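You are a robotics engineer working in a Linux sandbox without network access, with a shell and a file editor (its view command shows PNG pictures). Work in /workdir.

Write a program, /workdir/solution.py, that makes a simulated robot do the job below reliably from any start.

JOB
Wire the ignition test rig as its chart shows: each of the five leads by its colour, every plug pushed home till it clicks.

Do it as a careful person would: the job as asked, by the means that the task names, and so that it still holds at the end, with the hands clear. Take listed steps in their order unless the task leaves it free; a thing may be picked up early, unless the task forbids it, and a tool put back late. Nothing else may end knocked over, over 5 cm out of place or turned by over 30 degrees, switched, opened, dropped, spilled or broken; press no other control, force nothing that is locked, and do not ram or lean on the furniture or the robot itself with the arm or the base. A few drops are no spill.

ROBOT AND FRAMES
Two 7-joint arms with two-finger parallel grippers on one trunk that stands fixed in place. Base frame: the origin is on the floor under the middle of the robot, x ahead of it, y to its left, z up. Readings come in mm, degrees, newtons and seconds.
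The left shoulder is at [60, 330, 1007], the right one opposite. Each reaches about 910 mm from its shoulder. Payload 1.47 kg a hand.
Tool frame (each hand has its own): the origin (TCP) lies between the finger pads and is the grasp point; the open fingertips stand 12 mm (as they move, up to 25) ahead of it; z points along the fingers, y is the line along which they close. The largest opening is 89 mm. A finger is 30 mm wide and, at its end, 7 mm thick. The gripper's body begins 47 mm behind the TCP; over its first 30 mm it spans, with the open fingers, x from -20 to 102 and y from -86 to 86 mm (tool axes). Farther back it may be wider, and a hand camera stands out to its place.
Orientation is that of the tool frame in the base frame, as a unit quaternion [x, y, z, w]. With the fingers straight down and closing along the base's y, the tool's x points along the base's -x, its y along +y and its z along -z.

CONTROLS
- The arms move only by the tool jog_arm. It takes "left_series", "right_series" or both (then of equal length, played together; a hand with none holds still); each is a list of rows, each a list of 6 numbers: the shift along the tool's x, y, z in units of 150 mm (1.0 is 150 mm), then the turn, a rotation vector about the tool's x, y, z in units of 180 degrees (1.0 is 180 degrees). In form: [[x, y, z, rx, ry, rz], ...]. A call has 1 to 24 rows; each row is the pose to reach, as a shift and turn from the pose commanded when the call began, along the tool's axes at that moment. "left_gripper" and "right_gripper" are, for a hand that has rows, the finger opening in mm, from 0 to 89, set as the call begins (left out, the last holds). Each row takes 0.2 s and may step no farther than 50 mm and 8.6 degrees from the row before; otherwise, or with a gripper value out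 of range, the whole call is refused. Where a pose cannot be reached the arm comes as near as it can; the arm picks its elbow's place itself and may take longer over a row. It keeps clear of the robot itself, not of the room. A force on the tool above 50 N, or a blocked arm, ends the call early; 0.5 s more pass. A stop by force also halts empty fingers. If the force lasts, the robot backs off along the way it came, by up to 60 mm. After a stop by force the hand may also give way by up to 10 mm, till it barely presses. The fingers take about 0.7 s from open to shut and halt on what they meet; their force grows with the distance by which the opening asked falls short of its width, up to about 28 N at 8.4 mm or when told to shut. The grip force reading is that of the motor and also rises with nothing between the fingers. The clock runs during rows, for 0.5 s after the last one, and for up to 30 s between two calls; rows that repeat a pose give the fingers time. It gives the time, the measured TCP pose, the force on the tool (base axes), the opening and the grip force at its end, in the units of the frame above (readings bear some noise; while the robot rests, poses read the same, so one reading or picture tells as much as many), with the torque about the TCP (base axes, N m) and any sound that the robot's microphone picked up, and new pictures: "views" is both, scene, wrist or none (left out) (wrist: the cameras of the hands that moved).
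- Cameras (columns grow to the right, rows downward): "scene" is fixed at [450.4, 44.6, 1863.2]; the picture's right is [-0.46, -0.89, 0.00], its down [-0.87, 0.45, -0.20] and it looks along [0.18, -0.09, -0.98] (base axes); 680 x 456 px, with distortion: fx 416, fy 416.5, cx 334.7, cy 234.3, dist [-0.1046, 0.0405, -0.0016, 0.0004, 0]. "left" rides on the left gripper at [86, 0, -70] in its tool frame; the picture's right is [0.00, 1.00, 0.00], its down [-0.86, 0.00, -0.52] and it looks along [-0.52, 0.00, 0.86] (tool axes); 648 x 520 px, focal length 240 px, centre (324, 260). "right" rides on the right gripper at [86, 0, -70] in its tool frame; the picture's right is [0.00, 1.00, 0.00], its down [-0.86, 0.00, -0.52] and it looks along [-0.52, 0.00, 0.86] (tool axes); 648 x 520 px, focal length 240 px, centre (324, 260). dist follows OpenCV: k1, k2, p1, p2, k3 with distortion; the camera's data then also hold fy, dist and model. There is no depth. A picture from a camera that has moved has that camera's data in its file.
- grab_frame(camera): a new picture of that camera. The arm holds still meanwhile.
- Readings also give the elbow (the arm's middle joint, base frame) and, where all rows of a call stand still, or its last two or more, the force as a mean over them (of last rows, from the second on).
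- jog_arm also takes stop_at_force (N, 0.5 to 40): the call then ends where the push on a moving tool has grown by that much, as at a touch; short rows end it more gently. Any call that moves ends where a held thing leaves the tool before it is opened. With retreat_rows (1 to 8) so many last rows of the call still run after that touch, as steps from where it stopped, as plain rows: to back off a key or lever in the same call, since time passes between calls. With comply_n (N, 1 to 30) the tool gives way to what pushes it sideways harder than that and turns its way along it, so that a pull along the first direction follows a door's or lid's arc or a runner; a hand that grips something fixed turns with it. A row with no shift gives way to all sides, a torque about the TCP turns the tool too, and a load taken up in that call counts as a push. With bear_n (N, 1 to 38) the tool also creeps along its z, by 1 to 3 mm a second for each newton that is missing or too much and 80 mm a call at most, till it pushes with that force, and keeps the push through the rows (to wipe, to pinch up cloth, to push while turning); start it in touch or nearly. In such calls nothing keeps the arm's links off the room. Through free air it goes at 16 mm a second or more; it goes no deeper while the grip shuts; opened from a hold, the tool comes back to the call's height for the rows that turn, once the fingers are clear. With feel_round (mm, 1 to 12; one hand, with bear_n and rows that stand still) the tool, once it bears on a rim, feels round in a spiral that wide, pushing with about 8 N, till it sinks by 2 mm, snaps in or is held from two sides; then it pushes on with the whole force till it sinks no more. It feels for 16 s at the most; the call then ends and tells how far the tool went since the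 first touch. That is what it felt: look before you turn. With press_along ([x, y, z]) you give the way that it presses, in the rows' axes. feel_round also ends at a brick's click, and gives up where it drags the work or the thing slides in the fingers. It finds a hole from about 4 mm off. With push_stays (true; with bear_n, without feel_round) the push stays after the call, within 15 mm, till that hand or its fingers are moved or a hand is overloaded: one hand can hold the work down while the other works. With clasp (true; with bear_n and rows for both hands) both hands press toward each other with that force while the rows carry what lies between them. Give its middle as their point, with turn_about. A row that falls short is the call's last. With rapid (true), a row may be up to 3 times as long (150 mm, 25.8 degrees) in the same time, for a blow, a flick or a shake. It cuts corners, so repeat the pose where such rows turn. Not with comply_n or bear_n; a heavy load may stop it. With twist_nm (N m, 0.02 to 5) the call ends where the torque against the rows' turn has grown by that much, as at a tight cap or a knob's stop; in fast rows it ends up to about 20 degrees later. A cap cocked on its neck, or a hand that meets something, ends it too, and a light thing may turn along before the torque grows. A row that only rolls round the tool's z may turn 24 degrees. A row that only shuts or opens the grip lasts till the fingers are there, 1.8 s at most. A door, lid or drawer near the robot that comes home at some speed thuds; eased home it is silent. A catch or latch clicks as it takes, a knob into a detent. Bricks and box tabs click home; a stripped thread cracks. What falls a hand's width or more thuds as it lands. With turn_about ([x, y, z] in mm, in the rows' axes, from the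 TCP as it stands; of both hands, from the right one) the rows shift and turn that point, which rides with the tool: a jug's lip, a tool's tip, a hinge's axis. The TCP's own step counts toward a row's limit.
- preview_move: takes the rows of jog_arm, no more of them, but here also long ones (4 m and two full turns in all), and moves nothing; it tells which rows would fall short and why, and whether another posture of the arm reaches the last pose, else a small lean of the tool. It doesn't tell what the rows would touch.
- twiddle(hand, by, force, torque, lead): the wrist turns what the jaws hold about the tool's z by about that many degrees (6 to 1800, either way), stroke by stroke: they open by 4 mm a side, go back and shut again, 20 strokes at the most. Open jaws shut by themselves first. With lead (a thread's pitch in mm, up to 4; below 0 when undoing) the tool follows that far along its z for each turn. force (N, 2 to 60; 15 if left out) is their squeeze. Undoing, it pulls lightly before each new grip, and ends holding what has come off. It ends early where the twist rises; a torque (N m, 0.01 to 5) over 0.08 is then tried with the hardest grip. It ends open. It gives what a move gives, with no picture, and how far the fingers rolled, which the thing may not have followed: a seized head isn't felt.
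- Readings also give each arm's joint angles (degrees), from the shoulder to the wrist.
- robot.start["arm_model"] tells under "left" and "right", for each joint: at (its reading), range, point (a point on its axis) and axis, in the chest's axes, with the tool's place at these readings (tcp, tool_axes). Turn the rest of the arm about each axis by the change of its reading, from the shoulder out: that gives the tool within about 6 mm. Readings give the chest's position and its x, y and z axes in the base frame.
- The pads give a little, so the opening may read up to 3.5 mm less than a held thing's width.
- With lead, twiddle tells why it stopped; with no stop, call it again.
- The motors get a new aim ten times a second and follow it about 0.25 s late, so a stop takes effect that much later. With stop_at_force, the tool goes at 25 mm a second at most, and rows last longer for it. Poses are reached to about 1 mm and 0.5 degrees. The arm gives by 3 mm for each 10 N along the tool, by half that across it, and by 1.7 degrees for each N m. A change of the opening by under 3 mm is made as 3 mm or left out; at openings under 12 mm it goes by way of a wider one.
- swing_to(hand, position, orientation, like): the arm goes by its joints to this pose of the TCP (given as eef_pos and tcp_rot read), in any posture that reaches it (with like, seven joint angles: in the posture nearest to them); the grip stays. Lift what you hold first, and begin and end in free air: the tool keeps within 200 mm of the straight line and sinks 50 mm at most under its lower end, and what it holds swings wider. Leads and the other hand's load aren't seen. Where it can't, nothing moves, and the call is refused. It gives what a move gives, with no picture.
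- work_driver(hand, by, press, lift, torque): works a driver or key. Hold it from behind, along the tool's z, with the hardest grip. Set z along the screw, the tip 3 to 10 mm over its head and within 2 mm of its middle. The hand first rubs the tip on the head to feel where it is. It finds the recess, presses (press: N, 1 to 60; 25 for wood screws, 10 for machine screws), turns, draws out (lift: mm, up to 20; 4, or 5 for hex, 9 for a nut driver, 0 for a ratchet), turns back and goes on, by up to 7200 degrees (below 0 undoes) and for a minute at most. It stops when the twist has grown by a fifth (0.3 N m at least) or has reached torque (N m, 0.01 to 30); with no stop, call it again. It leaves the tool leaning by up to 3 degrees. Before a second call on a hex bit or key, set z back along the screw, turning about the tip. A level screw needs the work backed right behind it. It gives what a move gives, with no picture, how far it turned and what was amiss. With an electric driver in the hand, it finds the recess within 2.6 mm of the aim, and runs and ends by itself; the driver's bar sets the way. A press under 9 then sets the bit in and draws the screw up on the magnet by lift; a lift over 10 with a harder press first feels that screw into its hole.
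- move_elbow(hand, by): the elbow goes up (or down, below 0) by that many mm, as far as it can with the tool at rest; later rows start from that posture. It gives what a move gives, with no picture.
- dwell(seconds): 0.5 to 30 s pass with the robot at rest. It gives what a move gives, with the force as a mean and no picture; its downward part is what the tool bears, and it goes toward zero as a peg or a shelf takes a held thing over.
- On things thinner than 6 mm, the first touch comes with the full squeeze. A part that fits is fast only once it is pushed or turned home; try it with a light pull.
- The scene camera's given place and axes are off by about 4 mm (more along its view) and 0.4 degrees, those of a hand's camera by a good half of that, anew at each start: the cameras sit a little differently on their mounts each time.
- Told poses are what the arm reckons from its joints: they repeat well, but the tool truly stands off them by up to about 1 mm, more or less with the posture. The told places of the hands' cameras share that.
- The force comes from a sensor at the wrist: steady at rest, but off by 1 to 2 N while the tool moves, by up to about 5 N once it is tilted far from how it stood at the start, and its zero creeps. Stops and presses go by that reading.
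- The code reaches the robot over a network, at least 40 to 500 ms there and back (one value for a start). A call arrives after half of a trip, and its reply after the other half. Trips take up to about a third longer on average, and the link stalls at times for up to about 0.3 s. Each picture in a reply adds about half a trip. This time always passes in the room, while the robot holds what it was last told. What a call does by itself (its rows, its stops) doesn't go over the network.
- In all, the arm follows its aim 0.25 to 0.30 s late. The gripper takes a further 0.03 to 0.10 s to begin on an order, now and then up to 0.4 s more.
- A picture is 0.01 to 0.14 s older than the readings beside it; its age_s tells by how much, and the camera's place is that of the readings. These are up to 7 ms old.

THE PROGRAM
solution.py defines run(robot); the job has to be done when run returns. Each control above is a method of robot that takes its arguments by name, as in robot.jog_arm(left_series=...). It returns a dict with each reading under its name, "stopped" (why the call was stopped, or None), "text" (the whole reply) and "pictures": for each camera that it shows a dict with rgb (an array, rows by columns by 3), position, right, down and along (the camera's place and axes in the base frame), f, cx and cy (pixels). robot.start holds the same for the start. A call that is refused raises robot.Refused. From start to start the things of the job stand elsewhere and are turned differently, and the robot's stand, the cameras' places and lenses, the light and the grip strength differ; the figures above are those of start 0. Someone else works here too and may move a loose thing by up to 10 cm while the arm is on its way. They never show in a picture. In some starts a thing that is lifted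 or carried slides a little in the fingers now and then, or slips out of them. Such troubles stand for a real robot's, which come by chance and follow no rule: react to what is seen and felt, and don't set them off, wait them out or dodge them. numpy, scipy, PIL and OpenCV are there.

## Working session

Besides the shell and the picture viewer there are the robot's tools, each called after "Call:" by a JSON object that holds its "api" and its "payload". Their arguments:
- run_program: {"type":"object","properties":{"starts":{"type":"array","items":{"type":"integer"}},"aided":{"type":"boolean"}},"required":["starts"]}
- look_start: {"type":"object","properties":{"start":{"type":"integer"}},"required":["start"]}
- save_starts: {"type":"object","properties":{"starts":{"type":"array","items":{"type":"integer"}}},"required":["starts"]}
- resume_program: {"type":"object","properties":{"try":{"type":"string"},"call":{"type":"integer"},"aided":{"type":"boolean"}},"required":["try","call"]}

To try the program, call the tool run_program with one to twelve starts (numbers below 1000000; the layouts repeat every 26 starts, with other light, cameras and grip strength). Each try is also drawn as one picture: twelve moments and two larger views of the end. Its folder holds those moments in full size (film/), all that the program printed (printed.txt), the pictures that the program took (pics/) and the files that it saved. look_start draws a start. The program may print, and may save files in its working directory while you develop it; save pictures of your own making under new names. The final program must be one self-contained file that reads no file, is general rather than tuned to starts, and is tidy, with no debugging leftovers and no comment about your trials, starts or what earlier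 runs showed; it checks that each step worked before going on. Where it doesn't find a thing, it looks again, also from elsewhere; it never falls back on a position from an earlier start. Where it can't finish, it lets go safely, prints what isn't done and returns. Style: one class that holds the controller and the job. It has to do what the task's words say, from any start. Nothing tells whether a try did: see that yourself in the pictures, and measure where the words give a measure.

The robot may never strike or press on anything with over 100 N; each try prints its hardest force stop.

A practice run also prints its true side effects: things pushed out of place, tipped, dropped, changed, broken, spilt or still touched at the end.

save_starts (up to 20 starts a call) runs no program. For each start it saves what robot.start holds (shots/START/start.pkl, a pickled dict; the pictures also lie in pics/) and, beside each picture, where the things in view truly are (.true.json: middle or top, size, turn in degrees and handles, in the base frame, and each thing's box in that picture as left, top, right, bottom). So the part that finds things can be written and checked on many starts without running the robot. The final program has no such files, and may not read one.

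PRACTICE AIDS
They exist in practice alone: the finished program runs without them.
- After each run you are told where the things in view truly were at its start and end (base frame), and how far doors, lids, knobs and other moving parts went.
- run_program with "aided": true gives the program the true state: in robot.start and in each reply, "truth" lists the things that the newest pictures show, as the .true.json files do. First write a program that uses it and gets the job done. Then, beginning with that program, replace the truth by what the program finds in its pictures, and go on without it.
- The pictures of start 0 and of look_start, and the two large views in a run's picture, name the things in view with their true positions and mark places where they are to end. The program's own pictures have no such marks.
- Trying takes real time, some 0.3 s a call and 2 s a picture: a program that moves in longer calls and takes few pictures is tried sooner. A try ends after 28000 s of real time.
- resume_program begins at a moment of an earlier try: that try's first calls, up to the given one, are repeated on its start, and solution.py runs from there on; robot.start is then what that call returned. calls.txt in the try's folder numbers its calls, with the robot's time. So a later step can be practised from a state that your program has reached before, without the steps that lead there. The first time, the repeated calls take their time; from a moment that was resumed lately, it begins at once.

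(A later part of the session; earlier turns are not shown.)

Call:
{"api": "run_program", "payload": {"starts": [262,263,266,267,270,272,273,274,276,278,280,281]}}

```text
start 262: the program ran to its end; ended at 1036 s after 377 calls; force stops 0; side effects: none; picture: runs/040_start262/film.png
truly, at the start (base frame, mm): black lead middle [400.0, 129.0, 742.0]; black plug middle [401.0, 404.0, 746.0], turned 0.0 degrees; black plug middle [398.0, -145.0, 746.0], turned 180.0 degrees; blue lead middle [480.0, -82.0, 743.0]; blue plug middle [555.0, 154.0, 746.0], turned 153.0 degrees; blue plug middle [432.0, -325.0, 746.0], turned 171.0 degrees; red lead middle [514.0, 177.0, 742.0]; red plug middle [530.0, 402.0, 746.0], turned -5.0 degrees; red plug middle [500.0, -49.0, 746.0], turned 175.0 degrees; green lead middle [523.0, -156.0, 742.0]; green plug middle [566.0, 65.0, 746.0], turned 155.0 degrees; green plug middle [517.0, -382.0, 746.0], turned 180.0 degrees; yellow lead middle [570.0, -13.0, 743.0]; yellow plug middle [575.0, 182.0, 746.0], turned -2.0 degrees; yellow plug middle [563.0, -207.0, 746.0], turned 178.0 degrees
truly, at the end (base frame, mm): black lead middle [491.0, -132.0, 753.0]; black plug middle [612.0, 25.0, 777.0], turned 107.0 degrees; black plug middle [612.0, -300.0, 776.0], turned -156.0 degrees; blue lead middle [513.0, -47.0, 761.0]; blue plug middle [612.0, 65.0, 777.0], turned -92.0 degrees; blue plug middle [612.0, -208.0, 777.0], turned 134.0 degrees; red lead middle [502.0, -224.0, 760.0]; red plug middle [612.0, -117.0, 777.0], turned 90.0 degrees; red plug middle [612.0, -344.0, 776.0], turned -91.0 degrees; green lead middle [503.0, 67.0, 755.0]; green plug middle [612.0, 178.0, 777.0], turned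 98.0 degrees; green plug middle [612.0, -53.0, 777.0], turned -168.0 degrees; yellow lead middle [526.0, 154.0, 764.0]; yellow plug middle [612.0, 270.0, 777.0], turned 128.0 degrees; yellow plug middle [612.0, 105.0, 777.0], turned -139.0 degrees; orange shop t-shirt middle [658.0, -666.0, 784.0], its own corners (two of the hem, then the upper outer ends) [[650.0, -573.0, 743.0], [676.0, -677.0, 742.0], [529.0, -586.0, 752.0], [717.0, -598.0, 741.0]], the middle of its top edge [626.0, -777.0, 745.0], 12% lying open

start 263: the program ran to its end; ended at 904 s after 343 calls; force stops 0; side effects: none; picture: runs/040_start263/film.png
truly, at the start (base frame, mm): black lead middle [421.0, 65.0, 742.0]; black plug middle [433.0, 339.0, 746.0], turned -3.0 degrees; black plug middle [407.0, -209.0, 746.0], turned 177.0 degrees; blue lead middle [460.0, -100.0, 742.0]; blue plug middle [444.0, 148.0, 746.0], turned -2.0 degrees; blue plug middle [486.0, -347.0, 746.0], turned -174.0 degrees; red lead middle [472.0, 230.0, 742.0]; red plug middle [438.0, 453.0, 746.0], turned 8.0 degrees; red plug middle [504.0, 7.0, 746.0], turned -172.0 degrees; green lead middle [555.0, -88.0, 742.0]; green plug middle [539.0, 139.0, 746.0], turned 3.0 degrees; green plug middle [568.0, -315.0, 746.0], turned -177.0 degrees; yellow lead middle [572.0, 183.0, 743.0]; yellow plug middle [571.0, 378.0, 746.0], turned 0.0 degrees; yellow plug middle [571.0, -11.0, 746.0], turned 180.0 degrees
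truly, at the end (base frame, mm): black lead middle [490.0, -86.0, 754.0]; black plug middle [612.0, 75.0, 777.0], turned -156.0 degrees; black plug middle [612.0, -250.0, 777.0], turned 158.0 degrees; blue lead middle [496.0, -21.0, 757.0]; blue plug middle [612.0, 115.0, 777.0], turned -157.0 degrees; blue plug middle [612.0, -158.0, 777.0], turned -96.0 degrees; red lead middle [503.0, -178.0, 756.0]; red plug middle [612.0, -67.0, 776.0], turned 97.0 degrees; red plug middle [612.0, -294.0, 777.0], turned -159.0 degrees; green lead middle [502.0, 110.0, 755.0]; green plug middle [612.0, 228.0, 776.0], turned -139.0 degrees; green plug middle [612.0, -3.0, 777.0], turned -95.0 degrees; yellow lead middle [516.0, 231.0, 756.0]; yellow plug middle [612.0, 320.0, 776.0], turned -107.0 degrees; yellow plug middle [612.0, 155.0, 777.0], turned -93.0 degrees; orange shop t-shirt middle [658.0, -616.0, 784.0], its own corners (two of the hem, then the upper outer ends) [[650.0, -523.0, 743.0], [676.0, -627.0, 742.0], [529.0, -536.0, 752.0], [717.0, -548.0, 741.0]], the middle of its top edge [626.0, -727.0, 745.0], 12% lying open

start 266: the program ran to its end; ended at 1308 s after 501 calls; force stops 0; side effects: none; picture: runs/040_start266/film.png
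truly, at the start (base frame, mm): black lead middle [484.0, 78.0, 742.0]; black plug middle [467.0, 334.0, 746.0], turned -18.0 degrees; black plug middle [527.0, -177.0, 746.0], turned 170.0 degrees; blue lead middle [467.0, -39.0, 743.0]; blue plug middle [507.0, 199.0, 746.0], turned 3.0 degrees; blue plug middle [435.0, -281.0, 746.0], turned 173.0 degrees; red lead middle [553.0, 127.0, 742.0]; red plug middle [553.0, 353.0, 746.0], turned 0.0 degrees; red plug middle [551.0, -98.0, 746.0], turned 180.0 degrees; green lead middle [607.0, -118.0, 743.0]; green plug middle [638.0, 104.0, 746.0], turned 7.0 degrees; green plug middle [581.0, -341.0, 746.0], turned 174.0 degrees; yellow lead middle [612.0, 70.0, 743.0]; yellow plug middle [584.0, 261.0, 746.0], turned 9.0 degrees; yellow plug middle [641.0, -120.0, 746.0], turned -179.0 degrees
truly, at the end (base frame, mm): black lead middle [552.0, -80.0, 754.0]; black plug middle [662.0, 75.0, 777.0], turned 101.0 degrees; black plug middle [662.0, -250.0, 777.0], turned -131.0 degrees; blue lead middle [550.0, -25.0, 754.0]; blue plug middle [662.0, 115.0, 777.0], turned -148.0 degrees; blue plug middle [662.0, -158.0, 777.0], turned -93.0 degrees; red lead middle [565.0, -152.0, 761.0]; red plug middle [662.0, -67.0, 777.0], turned 92.0 degrees; red plug middle [662.0, -294.0, 777.0], turned -139.0 degrees; green lead middle [553.0, 108.0, 756.0]; green plug middle [662.0, 228.0, 777.0], turned 91.0 degrees; green plug middle [662.0, -3.0, 777.0], turned -90.0 degrees; yellow lead middle [563.0, 235.0, 757.0]; yellow plug middle [662.0, 320.0, 777.0], turned -167.0 degrees; yellow plug middle [662.0, 155.0, 777.0], turned -93.0 degrees; orange shop t-shirt middle [708.0, -616.0, 784.0], its own corners (two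 of the hem, then the upper outer ends) [[700.0, -523.0, 743.0], [726.0, -627.0, 742.0], [579.0, -536.0, 752.0], [767.0, -548.0, 741.0]], the middle of its top edge [676.0, -727.0, 745.0], 12% lying open

start 267: the program ran to its end; ended at 1135 s after 452 calls; force stops 0; side effects: none; picture: runs/040_start267/film.png
truly, at the start (base frame, mm): black lead middle [603.0, -79.0, 744.0]; black plug middle [555.0, 178.0, 747.0], turned 117.0 degrees; black plug middle [616.0, -351.0, 746.0], turned -174.0 degrees; blue lead middle [474.0, -76.0, 742.0]; blue plug middle [501.0, 171.0, 746.0], turned -7.0 degrees; blue plug middle [444.0, -322.0, 746.0], turned 173.0 degrees; red lead middle [584.0, 140.0, 742.0]; red plug middle [612.0, 363.0, 746.0], turned -8.0 degrees; red plug middle [553.0, -83.0, 746.0], turned -177.0 degrees; green lead middle [532.0, -103.0, 742.0]; green plug middle [551.0, 124.0, 746.0], turned -5.0 degrees; green plug middle [511.0, -329.0, 746.0], turned 175.0 degrees; yellow lead middle [611.0, 72.0, 743.0]; yellow plug middle [596.0, 265.0, 747.0], turned 91.0 degrees; yellow plug middle [623.0, -122.0, 746.0], turned -177.0 degrees
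truly, at the end (base frame, mm): black lead middle [539.0, -136.0, 755.0]; black plug middle [662.0, 25.0, 777.0], turned 110.0 degrees; black plug middle [662.0, -300.0, 777.0], turned 171.0 degrees; blue lead middle [547.0, -71.0, 754.0]; blue plug middle [662.0, 65.0, 777.0], turned -128.0 degrees; blue plug middle [662.0, -208.0, 777.0], turned -97.0 degrees; red lead middle [554.0, -230.0, 755.0]; red plug middle [662.0, -117.0, 777.0], turned 92.0 degrees; red plug middle [662.0, -344.0, 777.0], turned 101.0 degrees; green lead middle [553.0, 66.0, 755.0]; green plug middle [662.0, 178.0, 777.0], turned 164.0 degrees; green plug middle [662.0, -53.0, 777.0], turned 162.0 degrees; yellow lead middle [572.0, 163.0, 756.0]; yellow plug middle [662.0, 270.0, 776.0], turned 180.0 degrees; yellow plug middle [662.0, 105.0, 776.0], turned -95.0 degrees

start 270: the program ran to its end; ended at 1281 s after 454 calls; force stops 0; side effects: none; picture: runs/040_start270/film.png
truly, at the start (base frame, mm): black lead middle [563.0, 46.0, 742.0]; black plug middle [574.0, 320.0, 746.0], turned -2.0 degrees; black plug middle [550.0, -229.0, 746.0], turned 178.0 degrees; blue lead middle [505.0, -115.0, 742.0]; blue plug middle [489.0, 133.0, 746.0], turned 3.0 degrees; blue plug middle [519.0, -363.0, 746.0], turned -177.0 degrees; red lead middle [606.0, 250.0, 743.0]; red plug middle [660.0, 469.0, 746.0], turned -14.0 degrees; red plug middle [548.0, 32.0, 747.0], turned -169.0 degrees; green lead middle [590.0, -95.0, 743.0]; green plug middle [638.0, 124.0, 747.0], turned 72.0 degrees; green plug middle [580.0, -319.0, 746.0], turned -178.0 degrees; yellow lead middle [617.0, 141.0, 743.0]; yellow plug middle [593.0, 334.0, 747.0], turned 99.0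 degrees; yellow plug middle [623.0, -53.0, 746.0], turned 179.0 degrees
truly, at the end (base frame, mm): black lead middle [544.0, -43.0, 752.0]; black plug middle [662.0, 125.0, 776.0], turned 119.0 degrees; black plug middle [662.0, -200.0, 777.0], turned 175.0 degrees; blue lead middle [546.0, 29.0, 756.0]; blue plug middle [662.0, 165.0, 777.0], turned 166.0 degrees; blue plug middle [662.0, -108.0, 776.0], turned -103.0 degrees; red lead middle [556.0, -121.0, 753.0]; red plug middle [662.0, -17.0, 777.0], turned -93.0 degrees; red plug middle [662.0, -244.0, 776.0], turned 93.0 degrees; green lead middle [553.0, 156.0, 754.0]; green plug middle [662.0, 278.0, 776.0], turned -94.0 degrees; green plug middle [662.0, 47.0, 777.0], turned -92.0 degrees; yellow lead middle [579.0, 250.0, 763.0]; yellow plug middle [662.0, 370.0, 776.0], turned 95.0 degrees; yellow plug middle [662.0, 205.0, 777.0], turned 119.0 degrees; orange shop t-shirt middle [708.0, -567.0, 784.0], its own corners (two of the hem, then the upper outer ends) [[700.0, -473.0, 743.0], [726.0, -577.0, 742.0], [579.0, -486.0, 752.0], [767.0, -498.0, 741.0]], the middle of its top edge [676.0, -677.0, 745.0], 12% lying open

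start 272: the program ran to its end; ended at 1074 s after 390 calls; force stops 0; side effects: none; picture: runs/040_start272/film.png
truly, at the start (base frame, mm): black lead middle [455.0, 14.0, 742.0]; black plug middle [435.0, 287.0, 746.0], turned 4.0 degrees; black plug middle [454.0, -259.0, 746.0], turned 172.0 degrees; blue lead middle [487.0, -92.0, 742.0]; blue plug middle [500.0, 156.0, 746.0], turned -4.0 degrees; blue plug middle [472.0, -341.0, 746.0], turned 174.0 degrees; red lead middle [515.0, 101.0, 742.0]; red plug middle [507.0, 326.0, 746.0], turned 1.0 degrees; red plug middle [520.0, -125.0, 746.0], turned -179.0 degrees; green lead middle [647.0, -231.0, 742.0]; green plug middle [648.0, -3.0, 746.0], turned -1.0 degrees; green plug middle [643.0, -458.0, 746.0], turned 179.0 degrees; yellow lead middle [625.0, 68.0, 743.0]; yellow plug middle [617.0, 263.0, 746.0], turned 2.0 degrees; yellow plug middle [631.0, -126.0, 746.0], turned -178.0 degrees
truly, at the end (base frame, mm): black lead middle [538.0, -140.0, 759.0]; black plug middle [662.0, 25.0, 776.0], turned 91.0 degrees; black plug middle [662.0, -300.0, 776.0], turned -90.0 degrees; blue lead middle [546.0, -71.0, 756.0]; blue plug middle [662.0, 65.0, 777.0], turned 92.0 degrees; blue plug middle [662.0, -208.0, 777.0], turned -91.0 degrees; red lead middle [553.0, -227.0, 756.0]; red plug middle [662.0, -117.0, 777.0], turned 144.0 degrees; red plug middle [662.0, -344.0, 777.0], turned -156.0 degrees; green lead middle [553.0, 62.0, 754.0]; green plug middle [662.0, 178.0, 776.0], turned 95.0 degrees; green plug middle [662.0, -53.0, 777.0], turned -140.0 degrees; yellow lead middle [564.0, 184.0, 756.0]; yellow plug middle [662.0, 270.0, 777.0], turned 164.0 degrees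; yellow plug middle [662.0, 105.0, 776.0], turned -93.0 degrees

start 273: the program ran to its end; ended at 1418 s after 511 calls; force stops 0; side effects: none; picture: runs/040_start273/film.png
truly, at the start (base frame, mm): black lead middle [570.0, 70.0, 746.0]; black plug middle [613.0, 334.0, 746.0], turned -27.0 degrees; black plug middle [566.0, -201.0, 746.0], turned 174.0 degrees; blue lead middle [606.0, -124.0, 744.0]; blue plug middle [553.0, 116.0, 747.0], turned 5.0 degrees; blue plug middle [681.0, -359.0, 746.0], turned 15.0 degrees; red lead middle [600.0, 193.0, 744.0]; red plug middle [642.0, 412.0, 746.0], turned -4.0 degrees; red plug middle [569.0, -28.0, 747.0], turned -152.0 degrees; green lead middle [613.0, -106.0, 742.0]; green plug middle [635.0, 117.0, 746.0], turned 2.0 degrees; green plug middle [589.0, -330.0, 746.0], turned -176.0 degrees; yellow lead middle [676.0, 157.0, 743.0]; yellow plug middle [687.0, 351.0, 746.0], turned -4.0 degrees; yellow plug middle [663.0, -37.0, 746.0], turned 176.0 degrees
truly, at the end (base frame, mm): black lead middle [596.0, -98.0, 756.0]; black plug middle [712.0, 75.0, 777.0], turned -90.0 degrees; black plug middle [712.0, -250.0, 777.0], turned 90.0 degrees; blue lead middle [604.0, -11.0, 758.0]; blue plug middle [712.0, 115.0, 777.0], turned -92.0 degrees; blue plug middle [712.0, -158.0, 777.0], turned 114.0 degrees; red lead middle [614.0, -154.0, 763.0]; red plug middle [712.0, -67.0, 777.0], turned 91.0 degrees; red plug middle [712.0, -294.0, 777.0], turned -108.0 degrees; green lead middle [604.0, 112.0, 753.0]; green plug middle [712.0, 228.0, 777.0], turned -162.0 degrees; green plug middle [712.0, -2.0, 777.0], turned 96.0 degrees; yellow lead middle [652.0, 199.0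, 762.0]; yellow plug middle [712.0, 320.0, 777.0], turned -93.0 degrees; yellow plug middle [712.0, 155.0, 777.0], turned -91.0 degrees

start 274: the program ran to its end; ended at 1050 s after 345 calls; force stops 0; side effects: none; picture: runs/040_start274/film.png
truly, at the start (base frame, mm): black lead middle [468.0, 242.0, 743.0]; black plug middle [444.0, 512.0, 746.0], turned 5.0 degrees; black plug middle [464.0, -19.0, 747.0], turned -117.0 degrees; blue lead middle [470.0, 118.0, 742.0]; blue plug middle [443.0, 360.0, 746.0], turned -164.0 degrees; blue plug middle [482.0, -127.0, 746.0], turned 180.0 degrees; red lead middle [575.0, 319.0, 742.0]; red plug middle [602.0, 543.0, 746.0], turned -6.0 degrees; red plug middle [545.0, 96.0, 746.0], turned 173.0 degrees; green lead middle [444.0, -25.0, 742.0]; green plug middle [419.0, 202.0, 746.0], turned 6.0 degrees; green plug middle [466.0, -251.0, 746.0], turned -174.0 degrees; yellow lead middle [581.0, 214.0, 744.0]; yellow plug middle [554.0, 406.0, 746.0], turned -169.0 degrees; yellow plug middle [590.0, 20.0, 746.0], turned -179.0 degrees
truly, at the end (base frame, mm): black lead middle [494.0, -4.0, 759.0]; black plug middle [612.0, 175.0, 777.0], turned 122.0 degrees; black plug middle [612.0, -150.0, 776.0], turned 98.0 degrees; blue lead middle [512.0, 76.0, 752.0]; blue plug middle [612.0, 215.0, 777.0], turned 103.0 degrees; blue plug middle [612.0, -58.0, 777.0], turned -152.0 degrees; red lead middle [503.0, -80.0, 755.0]; red plug middle [612.0, 33.0, 777.0], turned 134.0 degrees; red plug middle [612.0, -194.0, 776.0], turned -97.0 degrees; green lead middle [502.0, 212.0, 756.0]; green plug middle [612.0, 328.0, 777.0], turned 143.0 degrees; green plug middle [612.0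, 97.0, 776.0], turned -94.0 degrees; yellow lead middle [513.0, 332.0, 758.0]; yellow plug middle [612.0, 420.0, 777.0], turned 93.0 degrees; yellow plug middle [612.0, 255.0, 776.0], turned -92.0 degrees; orange shop t-shirt middle [658.0, -517.0, 784.0], its own corners (two of the hem, then the upper outer ends) [[650.0, -423.0, 743.0], [676.0, -527.0, 742.0], [529.0, -436.0, 752.0], [717.0, -448.0, 741.0]], the middle of its top edge [626.0, -627.0, 745.0], 12% lying open

start 276: the program ran to its end; ended at 1445 s after 474 calls; force stops 0; side effects: none; picture: runs/040_start276/film.png
truly, at the start (base frame, mm): black lead middle [604.0, -26.0, 742.0]; black plug middle [613.0, 248.0, 746.0], turned -2.0 degrees; black plug middle [593.0, -301.0, 746.0], turned 178.0 degrees; blue lead middle [529.0, -92.0, 742.0]; blue plug middle [538.0, 156.0, 746.0], turned -2.0 degrees; blue plug middle [519.0, -340.0, 746.0], turned 178.0 degrees; red lead middle [564.0, 161.0, 742.0]; red plug middle [535.0, 384.0, 746.0], turned 7.0 degrees; red plug middle [587.0, -63.0, 746.0], turned -176.0 degrees; green lead middle [630.0, -81.0, 743.0]; green plug middle [603.0, 145.0, 747.0], turned 90.0 degrees; green plug middle [654.0, -307.0, 746.0], turned -174.0 degrees; yellow lead middle [661.0, 96.0, 743.0]; yellow plug middle [645.0, 290.0, 746.0], turned 4.0 degrees; yellow plug middle [675.0, -98.0, 746.0], turned -176.0 degrees
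truly, at the end (base frame, mm): black lead middle [591.0, -132.0, 753.0]; black plug middle [712.0, 25.0, 777.0], turned 94.0 degrees; black plug middle [712.0, -300.0, 777.0], turned 144.0 degrees; blue lead middle [597.0, -70.0, 755.0]; blue plug middle [712.0, 65.0, 777.0], turned 106.0 degrees; blue plug middle [712.0, -208.0, 777.0], turned -92.0 degrees; red lead middle [603.0, -231.0, 759.0]; red plug middle [712.0, -117.0, 777.0], turned 91.0 degrees; red plug middle [712.0, -344.0, 776.0], turned -146.0 degrees; green lead middle [602.0, 64.0, 757.0]; green plug middle [712.0, 178.0, 777.0], turned 108.0 degrees; green plug middle [712.0, -53.0, 777.0], turned -125.0 degrees; yellow lead middle [614.0, 177.0, 759.0]; yellow plug middle [712.0, 270.0, 777.0], turned 166.0 degrees; yellow plug middle [712.0, 105.0, 777.0], turned -94.0 degrees

start 278: the program ran to its end; ended at 1245 s after 449 calls; force stops 0; side effects: none; picture: runs/040_start278/film.png
truly, at the start (base frame, mm): black lead middle [438.0, 7.0, 742.0]; black plug middle [436.0, 281.0, 746.0], turned 0.0 degrees; black plug middle [439.0, -268.0, 746.0], turned -180.0 degrees; blue lead middle [573.0, -21.0, 742.0]; blue plug middle [503.0, 214.0, 746.0], turned 16.0 degrees; blue plug middle [598.0, -267.0, 746.0], turned -174.0 degrees; red lead middle [545.0, 125.0, 743.0]; red plug middle [546.0, 347.0, 746.0], turned 7.0 degrees; red plug middle [533.0, -100.0, 746.0], turned -179.0 degrees; green lead middle [622.0, -159.0, 742.0]; green plug middle [651.0, 66.0, 746.0], turned -16.0 degrees; green plug middle [610.0, -386.0, 746.0], turned 176.0 degrees; yellow lead middle [632.0, 118.0, 743.0]; yellow plug middle [642.0, 312.0, 746.0], turned -2.0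 degrees; yellow plug middle [613.0, -75.0, 746.0], turned 172.0 degrees; orange shop t-shirt middle [708.0, -667.0, 784.0], its own corners (two of the hem, then the upper outer ends) [[700.0, -573.0, 743.0], [726.0, -677.0, 742.0], [579.0, -586.0, 752.0], [767.0, -598.0, 741.0]], the middle of its top edge [676.0, -777.0, 745.0], 12% lying open
truly, at the end (base frame, mm): black lead middle [541.0, -139.0, 752.0]; black plug middle [662.0, 25.0, 777.0], turned 96.0 degrees; black plug middle [662.0, -300.0, 777.0], turned 174.0 degrees; blue lead middle [598.0, -44.0, 762.0]; blue plug middle [662.0, 65.0, 777.0], turned -91.0 degrees; blue plug middle [662.0, -208.0, 776.0], turned -134.0 degrees; red lead middle [561.0, -243.0, 760.0]; red plug middle [662.0, -117.0, 777.0], turned 88.0 degrees; red plug middle [662.0, -344.0, 777.0], turned -89.0 degrees; green lead middle [555.0, 51.0, 755.0]; green plug middle [662.0, 178.0, 777.0], turned 94.0 degrees; green plug middle [662.0, -53.0, 777.0], turned 178.0 degrees; yellow lead middle [563.0, 191.0, 759.0]; yellow plug middle [662.0, 270.0, 777.0], turned 92.0 degrees; yellow plug middle [662.0, 105.0, 777.0], turned -92.0 degrees

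start 280: the program ran to its end; ended at 1111 s after 402 calls; force stops 0; side effects: none; picture: runs/040_start280/film.png
truly, at the start (base frame, mm): black lead middle [395.0, -20.0, 742.0]; black plug middle [398.0, 255.0, 746.0], turned -1.0 degrees; black plug middle [390.0, -294.0, 746.0], turned 179.0 degrees; blue lead middle [425.0, -190.0, 742.0]; blue plug middle [435.0, 58.0, 746.0], turned -3.0 degrees; blue plug middle [413.0, -438.0, 746.0], turned 177.0 degrees; red lead middle [459.0, 155.0, 742.0]; red plug middle [413.0, 375.0, 746.0], turned 12.0 degrees; red plug middle [504.0, -66.0, 746.0], turned -168.0 degrees; green lead middle [524.0, -173.0, 742.0]; green plug middle [519.0, 55.0, 746.0], turned 1.0 degrees; green plug middle [528.0, -400.0, 746.0], turned -179.0 degrees; yellow lead middle [577.0, 100.0, 743.0]; yellow plug middle [590.0, 294.0, 746.0], turned -4.0 degrees; yellow plug middle [562.0, -94.0, 746.0], turned 176.0 degrees
truly, at the end (base frame, mm): black lead middle [489.0, -139.0, 755.0]; black plug middle [612.0, 25.0, 777.0], turned 98.0 degrees; black plug middle [612.0, -300.0, 776.0], turned 179.0 degrees; blue lead middle [496.0, -70.0, 755.0]; blue plug middle [612.0, 65.0, 777.0], turned 93.0 degrees; blue plug middle [612.0, -208.0, 776.0], turned -94.0 degrees; red lead middle [520.0, -195.0, 758.0]; red plug middle [612.0, -117.0, 776.0], turned 96.0 degrees; red plug middle [612.0, -344.0, 776.0], turned -150.0 degrees; green lead middle [502.0, 59.0, 756.0]; green plug middle [612.0, 178.0, 777.0], turned -174.0 degrees; green plug middle [612.0, -53.0, 777.0], turned -93.0 degrees; yellow lead middle [513.0, 186.0, 757.0]; yellow plug middle [612.0, 270.0, 777.0], turned -101.0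 degrees; yellow plug middle [612.0, 105.0, 776.0], turned -93.0 degrees; orange shop t-shirt middle [658.0, -666.0, 784.0], its own corners (two of the hem, then the upper outer ends) [[650.0, -573.0, 743.0], [676.0, -677.0, 742.0], [529.0, -586.0, 752.0], [717.0, -598.0, 741.0]], the middle of its top edge [626.0, -777.0, 745.0], 12% lying open

start 281: the program ran to its end; ended at 829 s after 327 calls; force stops 0; side effects: none; picture: runs/040_start281/film.png
truly, at the start (base frame, mm): black lead middle [434.0, -13.0, 742.0]; black plug middle [430.0, 261.0, 746.0], turned 1.0 degrees; black plug middle [437.0, -288.0, 746.0], turned -179.0 degrees; blue lead middle [551.0, -141.0, 742.0]; blue plug middle [567.0, 107.0, 746.0], turned -4.0 degrees; blue plug middle [533.0, -389.0, 746.0], turned 176.0 degrees; red lead middle [512.0, -7.0, 742.0]; red plug middle [499.0, 218.0, 746.0], turned 3.0 degrees; red plug middle [524.0, -232.0, 746.0], turned -177.0 degrees; green lead middle [640.0, -220.0, 742.0]; green plug middle [644.0, 8.0, 746.0], turned -1.0 degrees; green plug middle [635.0, -447.0, 746.0], turned 179.0 degrees; yellow lead middle [618.0, -16.0, 743.0]; yellow plug middle [635.0, 178.0, 746.0], turned -5.0 degrees; yellow plug middle [600.0, -209.0, 746.0], turned 175.0 degrees
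truly, at the end (base frame, mm): black lead middle [540.0, -188.0, 754.0]; black plug middle [662.0, -25.0, 777.0], turned 110.0 degrees; black plug middle [662.0, -350.0, 776.0], turned 159.0 degrees; blue lead middle [546.0, -122.0, 756.0]; blue plug middle [662.0, 15.0, 777.0], turned 108.0 degrees; blue plug middle [662.0, -258.0, 776.0], turned -139.0 degrees; red lead middle [553.0, -280.0, 757.0]; red plug middle [662.0, -167.0, 777.0], turned 91.0 degrees; red plug middle [662.0, -394.0, 777.0], turned -131.0 degrees; green lead middle [552.0, 13.0, 756.0]; green plug middle [662.0, 128.0, 777.0], turned -94.0 degrees; green plug middle [662.0, -103.0, 776.0], turned -137.0 degrees; yellow lead middle [563.0, 135.0, 757.0]; yellow plug middle [662.0, 220.0, 776.0], turned -98.0 degrees; yellow plug middle [662.0, 55.0, 776.0], turned -94.0 degrees
```

```bash
cd /workdir && wc -c runs/040_*/printed.txt | tail -1 && python3 - <<'E'
import cv2,numpy as np,glob,re
ims=[]
for d in sorted(glob.glob('runs/040_*')):
    pics=sorted(glob.glob(d+'/pics/*.png'),key=lambda p:int(re.search(r'(\d+)_\w+\.png',p)[1]))[-4:-2]
    pair=[np.ascontiguousarray(cv2.imread(p)[::-1,::-1])[170:350] for p in pics]
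    im=np.hstack(pair); cv2.putText(im,d[-3:],(4,20),0,0.7,(0,255,255),2); ims.append(im)
cv2.imwrite('v/e1.png',np.vstack(ims[:6])); cv2.imwrite('v/e2.png',np.vstack(ims[6:]))
E
python3 - <<'E'
import glob,re,os
os.chdir('/workdir')
# how slips looked in the logged runs
for f in sorted(glob.glob('runs/0[23]*/log.txt')):
    if f[5:8] not in('029','030','037'): continue
    L=open(f).read().split('\n'); inside=False
    for i,l in enumerate(L):
        if 'left the tool' in l or 'leaves' in l or 'thud' in l or 'slip' in l:
            print(f); print('\n'.join(x[:230] for x in L[i-3:i+7])); print()
E
```

```text
0 total
runs/029_start169/log.txt
    < close_on [-6.   0.  19.1]
  < pick_up [-6.   0.  19.1]
  > deliver [right black [-6.   0.  19.1] 8 [[-61.8 -36.3  28.1 -38.    0.   -0.1] [-79.1 -22.7  34.1 -38.    0.   -0.1] [-79.  -22.6  94.7 -38.    0.   -0.1]]]
    #180 t420 r [-80.2 -29.5  94.7 -36.8   0.   -0.1] F[0.6, 0.5, -0.3] o0.0 t_force=6 ['heard: thud', 'stopped in row 6 (right hand): the held thing left the tool; the commanded pose is now the measured one']
    > slacken [right]
    < slacken None
    > rise [right 22]
      #181 t421 r [-79.8 -29.8  94.4 -36.8  -0.    0. ] F[0.1, 0.2, -0.4] o22.1 gripper=22.0 
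      #182 t423 r [-80.4 -29.3 115.5 -36.8  -0.    0. ] F[0.2, 0.3, -0.4] o22.1 t_force=4 
      #183 t425 r [-80.4 -29.3 115.4 -36.8  -0.    0. ] F[0.1, 0.0, -0.3] o88.8 gripper=89.0 

runs/030_start162/log.txt
    < close_on [-13.    0.   21.8]
  < pick_up [-13.    0.   21.8]
  > deliver [left yellow [-13.    0.   21.8] 2 [[-115.8  153.3   31.3  -31.9   -0.1   -0.1] [-134.5  164.9   37.3  -31.9   -0.1   -0.1] [-134.3  165.    94.7  -31.9   -0.1   -0.1]]]
    #89 t186 l [-134.7  165.2   73.5  -31.7   -0.1   -0.1] F[0.0, -0.3, 0.0] o0.0 t_force=6 ['stopped in row 4 (left hand): the held thing left the tool; the commanded pose is now the measured one']
    > slacken [left]
    < slacken None
    > rise [left 22]
      #90 t188 l [-134.6  165.3   73.5  -31.7   -0.1   -0.1] F[0.1, -0.2, -0.2] o22.0 gripper=22.0 
      #91 t191 l [-134.7  165.5  114.9  -31.7   -0.1   -0.1] F[0.5, 0.1, -0.2] o22.0 t_force=4 
      #92 t193 l [-134.7  165.5  114.8  -31.7   -0.1   -0.1] F[0.6, 0.1, -0.1] o88.7 gripper=89.0 

runs/037_start192/log.txt
    < close_on [21.   0.  22.5]
  < pick_up [21.   0.  22.5]
  > deliver [right green [21.   0.  22.5] 5 [[ -97.5 -186.1   32.   -72.9   -0.3    0. ] [-103.9 -165.1   38.   -72.9   -0.3    0. ] [-103.9 -165.5   94.7  -72.9   -0.3    0. ]]]
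    #79 t216 r [-103.9 -165.4   79.9  -72.9   -0.    -0.2] F[-0.4, -0.4, 0.0] o0.0 t_force=6 ['stopped in row 5 (right hand): the held thing left the tool; the commanded pose is now the measured one']
    > slacken [right]
    < slacken None
    > rise [right 22]
      #80 t217 r [-103.9 -165.5   79.8  -72.9   -0.    -0.2] F[-0.1, -0.5, -0.1] o22.0 gripper=22.0 
      #81 t220 r [-103.7 -165.6  115.1  -72.9   -0.    -0.2] F[-0.1, -0.6, -0.2] o22.0 t_force=4 
      #82 t222 r [-103.8 -165.6  115.   -72.9   -0.    -0.2] F[-0.1, -0.5, 0.0] o88.9 gripper=89.0 
```

View /workdir/v/e1.png

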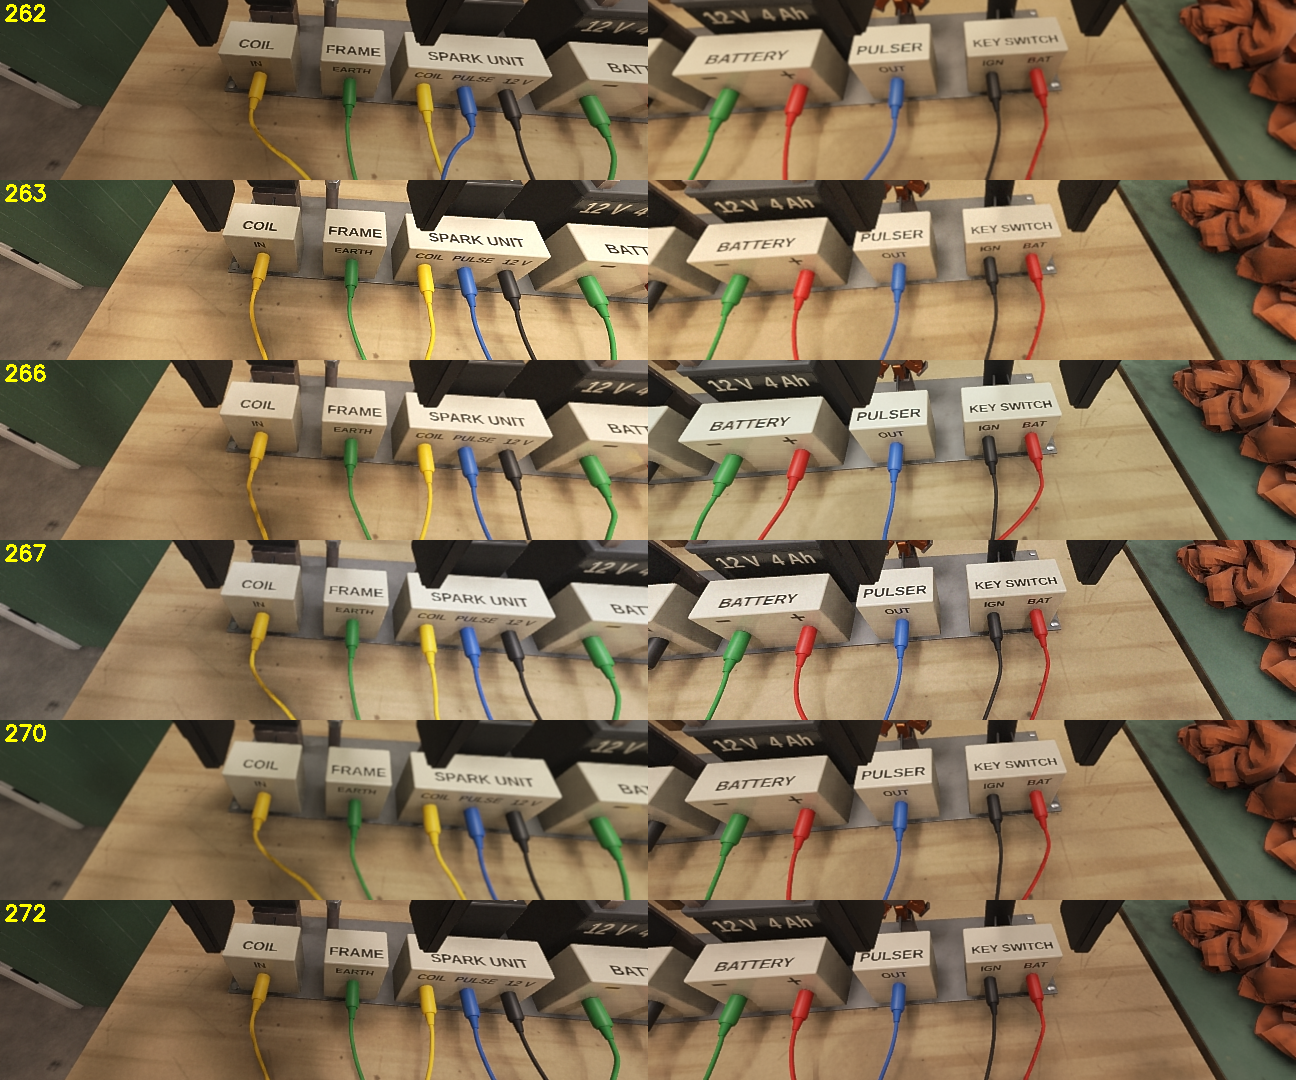

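View /workdir/v/e2.png

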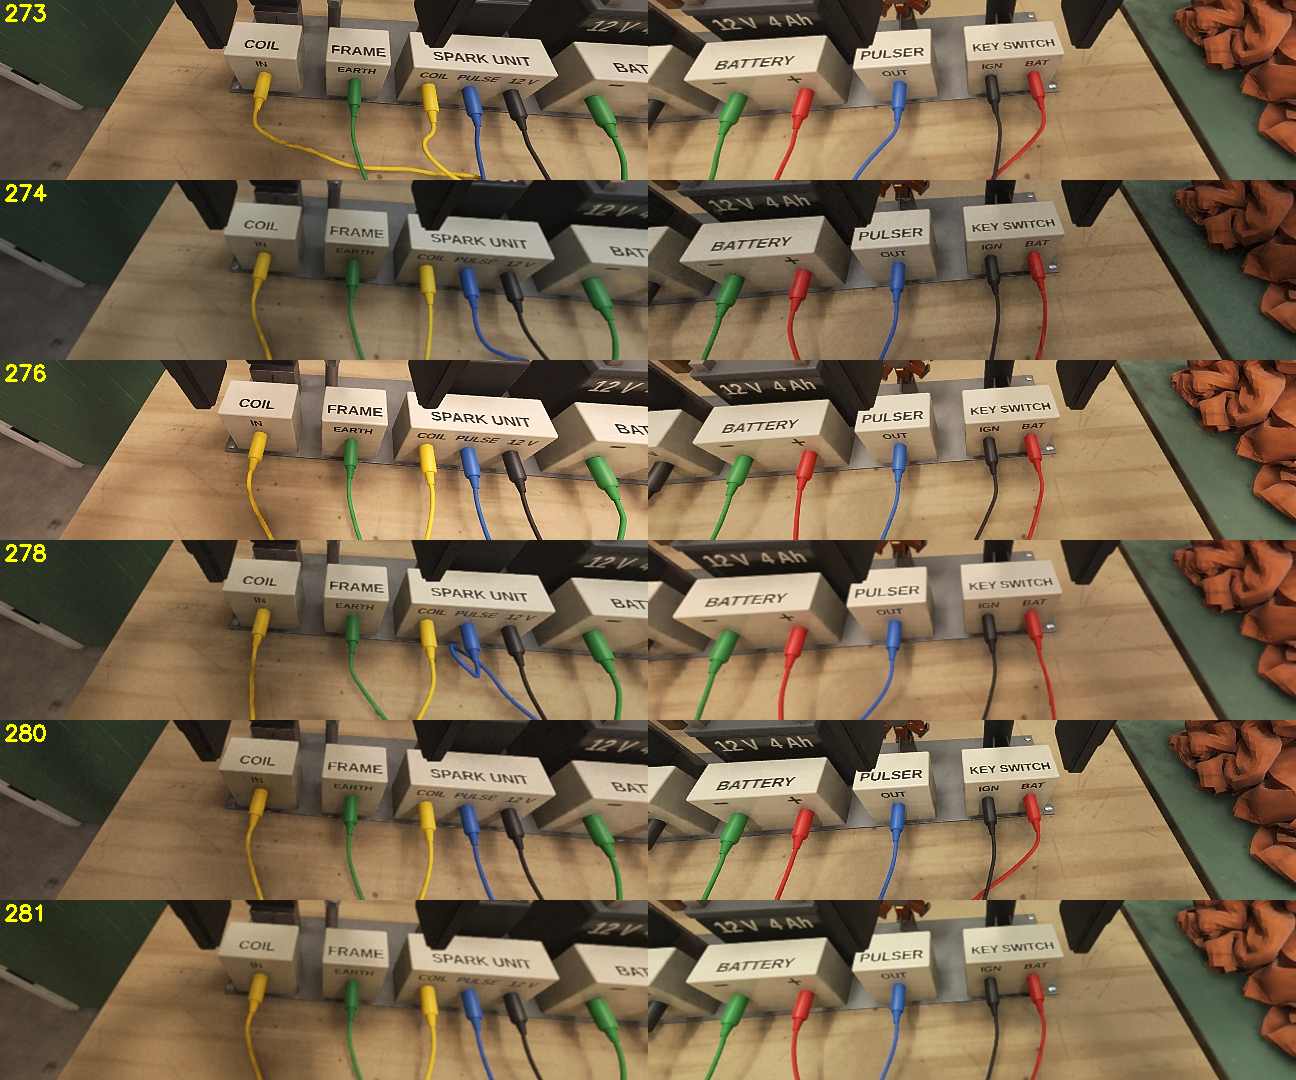

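```bash
cd /workdir && cat > slips.py <<'E'
import glob,sys
for pat in sys.argv[1:]:
  for d in sorted(glob.glob(f'runs/{pat}_*')):
    calls=[l.split() for l in open(d+'/calls.txt')]
    t=[0]+[float(c[1]) for c in calls]; dt=[b-a for a,b in zip(t,t[1:])]
    kind=[c[3] for c in calls]
    g=[i for i,k in enumerate(kind) if k=='grab_frame']
    for a,b in zip(g,g[1:]):
        seg=[round(x,1) for x,k in zip(dt[a+1:b],kind[a+1:b]) if k=='jog_arm']
        pair_next=b+1<len(kind) and kind[b+1]=='grab_frame'
        if not pair_next or len(seg)<6 or len(seg)>20: continue
        # find the letting go: set, rise, open, clear
        for i in range(len(seg)-4,0,-1):
            if seg[i]<2.05 and seg[i+2]<2.4 and seg[i+3]>5 and seg[i+1]>1.8:
                before=seg[:i]
                single=kind[a-1]!='grab_frame'
                if before[-1]>3.9 and not (len(before)>2 and before[-2]<3.9 and before[-2]>2.0 and before[0]<2.0 and before[1]<1.5): print(d[5:],a+1,seg)
                break
E
python3 slips.py 029 030 037; echo ---; python3 slips.py 038 040
```

```text
029_start158 223 [1.8, 2.9, 1.3, 1.6, 4.6, 5.7, 2.5, 5.1, 1.5, 4.9, 2.0, 6.4, 3.2]
029_start158 240 [1.7, 2.9, 1.4, 1.5, 4.6, 2.5, 2.4, 5.0, 1.6, 4.9, 1.9, 6.4, 3.0]
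029_start158 257 [1.6, 2.5, 1.4, 1.5, 4.4, 3.0, 2.5, 4.9, 1.6, 4.7, 1.7, 6.6, 2.8, 1.7]
029_start158 276 [1.6, 1.9, 1.9, 1.3, 1.7, 4.5, 2.1, 2.5, 4.8, 1.5, 4.7, 1.7, 6.8, 2.3]
029_start163 100 [1.7, 2.7, 1.3, 1.5, 7.3, 2.5, 2.6, 2.5, 4.7, 1.5, 4.8, 1.7, 5.4, 2.5]
029_start163 137 [1.6, 2.8, 1.3, 1.6, 4.6, 2.8, 2.5, 5.1, 1.5, 4.8, 1.7, 5.5, 3.3]
029_start164 113 [1.5, 1.5, 3.1, 3.0, 5.0, 1.6, 3.8, 2.1, 8.8, 2.4]
029_start169 175 [1.5, 2.8, 1.2, 1.4, 4.2, 1.4, 2.0, 1.8, 6.0, 2.5]
030_start159 97 [1.7, 1.5, 3.0, 3.0, 4.5, 1.7, 3.9, 2.1, 6.0, 2.5]
030_start159 210 [1.7, 1.5, 3.1, 2.9, 4.8, 1.7, 4.0, 2.3, 6.2, 2.5]
030_start165 65 [1.9, 1.6, 3.3, 3.1, 5.1, 1.8, 4.0, 2.2, 6.2, 2.6]
030_start165 170 [1.9, 1.6, 3.1, 3.2, 4.8, 1.8, 4.1, 2.2, 6.2, 3.1]
030_start165 196 [1.9, 1.6, 3.0, 3.2, 5.6, 2.7, 1.5, 4.0, 1.6, 4.2, 2.0, 7.4, 2.8]
030_start165 270 [1.9, 1.6, 3.2, 3.2, 5.1, 1.8, 4.1, 2.2, 6.1, 2.8]
030_start165 296 [1.8, 1.6, 3.3, 4.1, 1.8, 3.9, 2.2, 6.9, 2.8]
030_start166 187 [1.8, 2.5, 1.4, 1.6, 7.4, 2.6, 2.6, 2.5, 5.2, 1.5, 4.8, 1.7, 5.7, 2.7]
030_start173 179 [1.7, 2.4, 1.3, 1.5, 6.9, 2.5, 2.7, 2.5, 4.9, 1.4, 4.8, 1.9, 5.5, 2.7]
030_start173 197 [1.6, 3.0, 1.2, 1.5, 4.6, 3.3, 2.4, 5.1, 1.5, 4.9, 1.9, 5.7, 2.7]
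030_start195 281 [1.6, 1.5, 3.1, 2.9, 4.2, 1.6, 3.9, 2.0, 6.0, 2.9]
037_start188 189 [1.6, 2.8, 1.2, 6.0, 1.6, 4.8, 1.8, 5.3, 3.5]
037_start188 202 [1.5, 2.4, 1.2, 6.0, 1.4, 4.8, 1.6, 5.4, 3.4]
037_start189 157 [1.6, 1.5, 3.0, 3.1, 4.3, 1.7, 3.9, 1.9, 6.3, 2.7]
037_start189 295 [1.6, 1.5, 2.9, 3.0, 4.9, 1.6, 4.0, 2.1, 6.2, 2.9]
037_start189 367 [1.6, 1.5, 2.8, 3.7, 4.6, 1.7, 3.9, 1.9, 5.9, 2.7]
037_start192 183 [1.7, 2.8, 1.3, 1.6, 4.6, 5.3, 2.5, 5.0, 1.6, 4.9, 1.9, 5.6, 2.9]
037_start198 196 [1.6, 2.7, 1.2, 1.4, 4.6, 2.6, 2.4, 5.1, 1.4, 4.8, 1.9, 5.2, 3.2]
037_start201 201 [2.0, 3.3, 1.5, 6.3, 1.8, 5.1, 2.0, 6.3, 3.7, 2.3]
037_start201 239 [1.8, 1.6, 3.1, 3.0, 4.7, 1.7, 4.1, 2.1, 6.1, 2.4]
037_start206 188 [1.5, 2.8, 1.1, 1.7, 7.9, 2.4, 3.0, 2.4, 4.4, 1.4, 4.6, 1.6, 6.4, 2.4, 2.0]
---
038_start183 70 [1.3, 1.2, 2.1, 5.3, 2.0, 4.8, 1.4, 3.7, 1.8, 5.8, 2.7]
038_start187 276 [2.8, 2.4, 1.5, 2.6, 4.5, 1.4, 3.7, 1.9, 5.7, 2.1]
038_start187 416 [1.6, 2.4, 1.3, 1.5, 12.9, 1.5, 3.5, 1.7, 6.7, 1.9]
038_start187 606 [4.4, 3.4, 1.6, 16.9, 2.5, 14.2, 1.4, 3.5, 1.9, 6.1, 1.8]
038_start191 141 [1.6, 2.4, 1.1, 1.7, 6.9, 2.4, 2.8, 2.4, 4.9, 1.4, 4.6, 1.8, 5.4, 2.6]
038_start193 352 [5.1, 2.7, 2.2, 21.9, 17.8, 1.5, 3.5, 1.7, 5.8, 2.7]
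038_start199 162 [1.8, 1.5, 2.9, 2.9, 5.0, 1.7, 4.0, 2.1, 6.3, 2.7]
038_start199 236 [2.0, 2.7, 1.5, 1.7, 7.5, 2.8, 3.2, 2.7, 5.1, 1.7, 5.0, 2.1, 5.9, 3.1]
038_start199 261 [1.8, 1.5, 2.9, 2.7, 5.0, 1.7, 4.0, 2.1, 6.0, 2.7]
038_start199 281 [2.1, 2.7, 2.0, 1.6, 1.9, 2.8, 4.6, 1.5, 1.9, 2.1, 5.7, 2.5]
038_start204 166 [1.7, 2.3, 1.3, 1.5, 4.3, 3.9, 2.5, 4.5, 1.5, 4.5, 1.8, 7.0, 2.5]
038_start223 210 [1.7, 2.5, 1.4, 1.5, 4.5, 2.0, 2.6, 5.1, 1.6, 4.7, 2.0, 5.5, 3.3, 1.7]
038_start4711 173 [1.8, 3.0, 1.3, 1.6, 7.9, 2.6, 2.8, 2.6, 5.3, 1.7, 5.0, 2.0, 6.6, 2.6]
038_start4711 191 [1.8, 3.0, 1.4, 1.6, 4.7, 2.4, 2.6, 4.1, 1.5, 4.8, 2.0, 6.5, 2.6]
038_start4711 208 [1.7, 2.6, 1.4, 1.8, 4.5, 2.3, 2.4, 4.0, 1.8, 4.6, 2.0, 6.4, 2.8]
040_start267 105 [1.5, 2.7, 1.2, 1.4, 6.9, 2.4, 2.8, 2.3, 4.5, 1.4, 4.7, 1.8, 5.3, 2.6]
040_start270 172 [1.7, 2.9, 1.3, 1.8, 4.6, 4.7, 2.5, 4.9, 1.5, 4.8, 2.0, 5.6, 2.9]
040_start270 189 [1.7, 2.5, 1.4, 1.7, 4.5, 2.7, 2.5, 5.1, 1.5, 4.9, 1.9, 5.6, 2.7]
040_start273 327 [1.7, 2.9, 1.4, 1.6, 7.8, 2.6, 2.8, 2.6, 5.0, 1.6, 4.9, 2.0, 5.7, 2.6]
040_start274 199 [1.7, 1.5, 3.2, 3.8, 5.0, 1.7, 3.9, 2.2, 6.8, 2.1]
040_start276 139 [1.7, 1.6, 3.7, 2.4, 4.9, 1.7, 4.0, 2.1, 6.1, 2.9]
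040_start276 213 [2.0, 3.1, 1.5, 1.9, 4.9, 2.9, 2.7, 5.2, 1.7, 5.1, 2.2, 5.5, 3.4, 2.3]
040_start276 267 [1.7, 1.5, 3.2, 2.8, 4.5, 1.7, 4.0, 2.1, 6.1, 3.1]
040_start280 138 [1.8, 2.9, 1.5, 1.8, 7.7, 2.7, 2.8, 2.6, 5.1, 1.6, 5.1, 2.0, 5.9, 2.9]
```

```bash
cd /workdir && md5sum solution.py final_v8.py runs/040_start281/solution.py runs/038_start183/solution.py && python3 lint.py; grep -nE "open\(|truth|pickle|imread|imwrite" solution.py
```

```text
1a225cbe640dd11230cd6b8202e34bb5  solution.py
1a225cbe640dd11230cd6b8202e34bb5  final_v8.py
1a225cbe640dd11230cd6b8202e34bb5  runs/040_start281/solution.py
1a225cbe640dd11230cd6b8202e34bb5  runs/038_start183/solution.py
unused top: []
unused methods: []
stored never read: []
long lines: []
words: []
```

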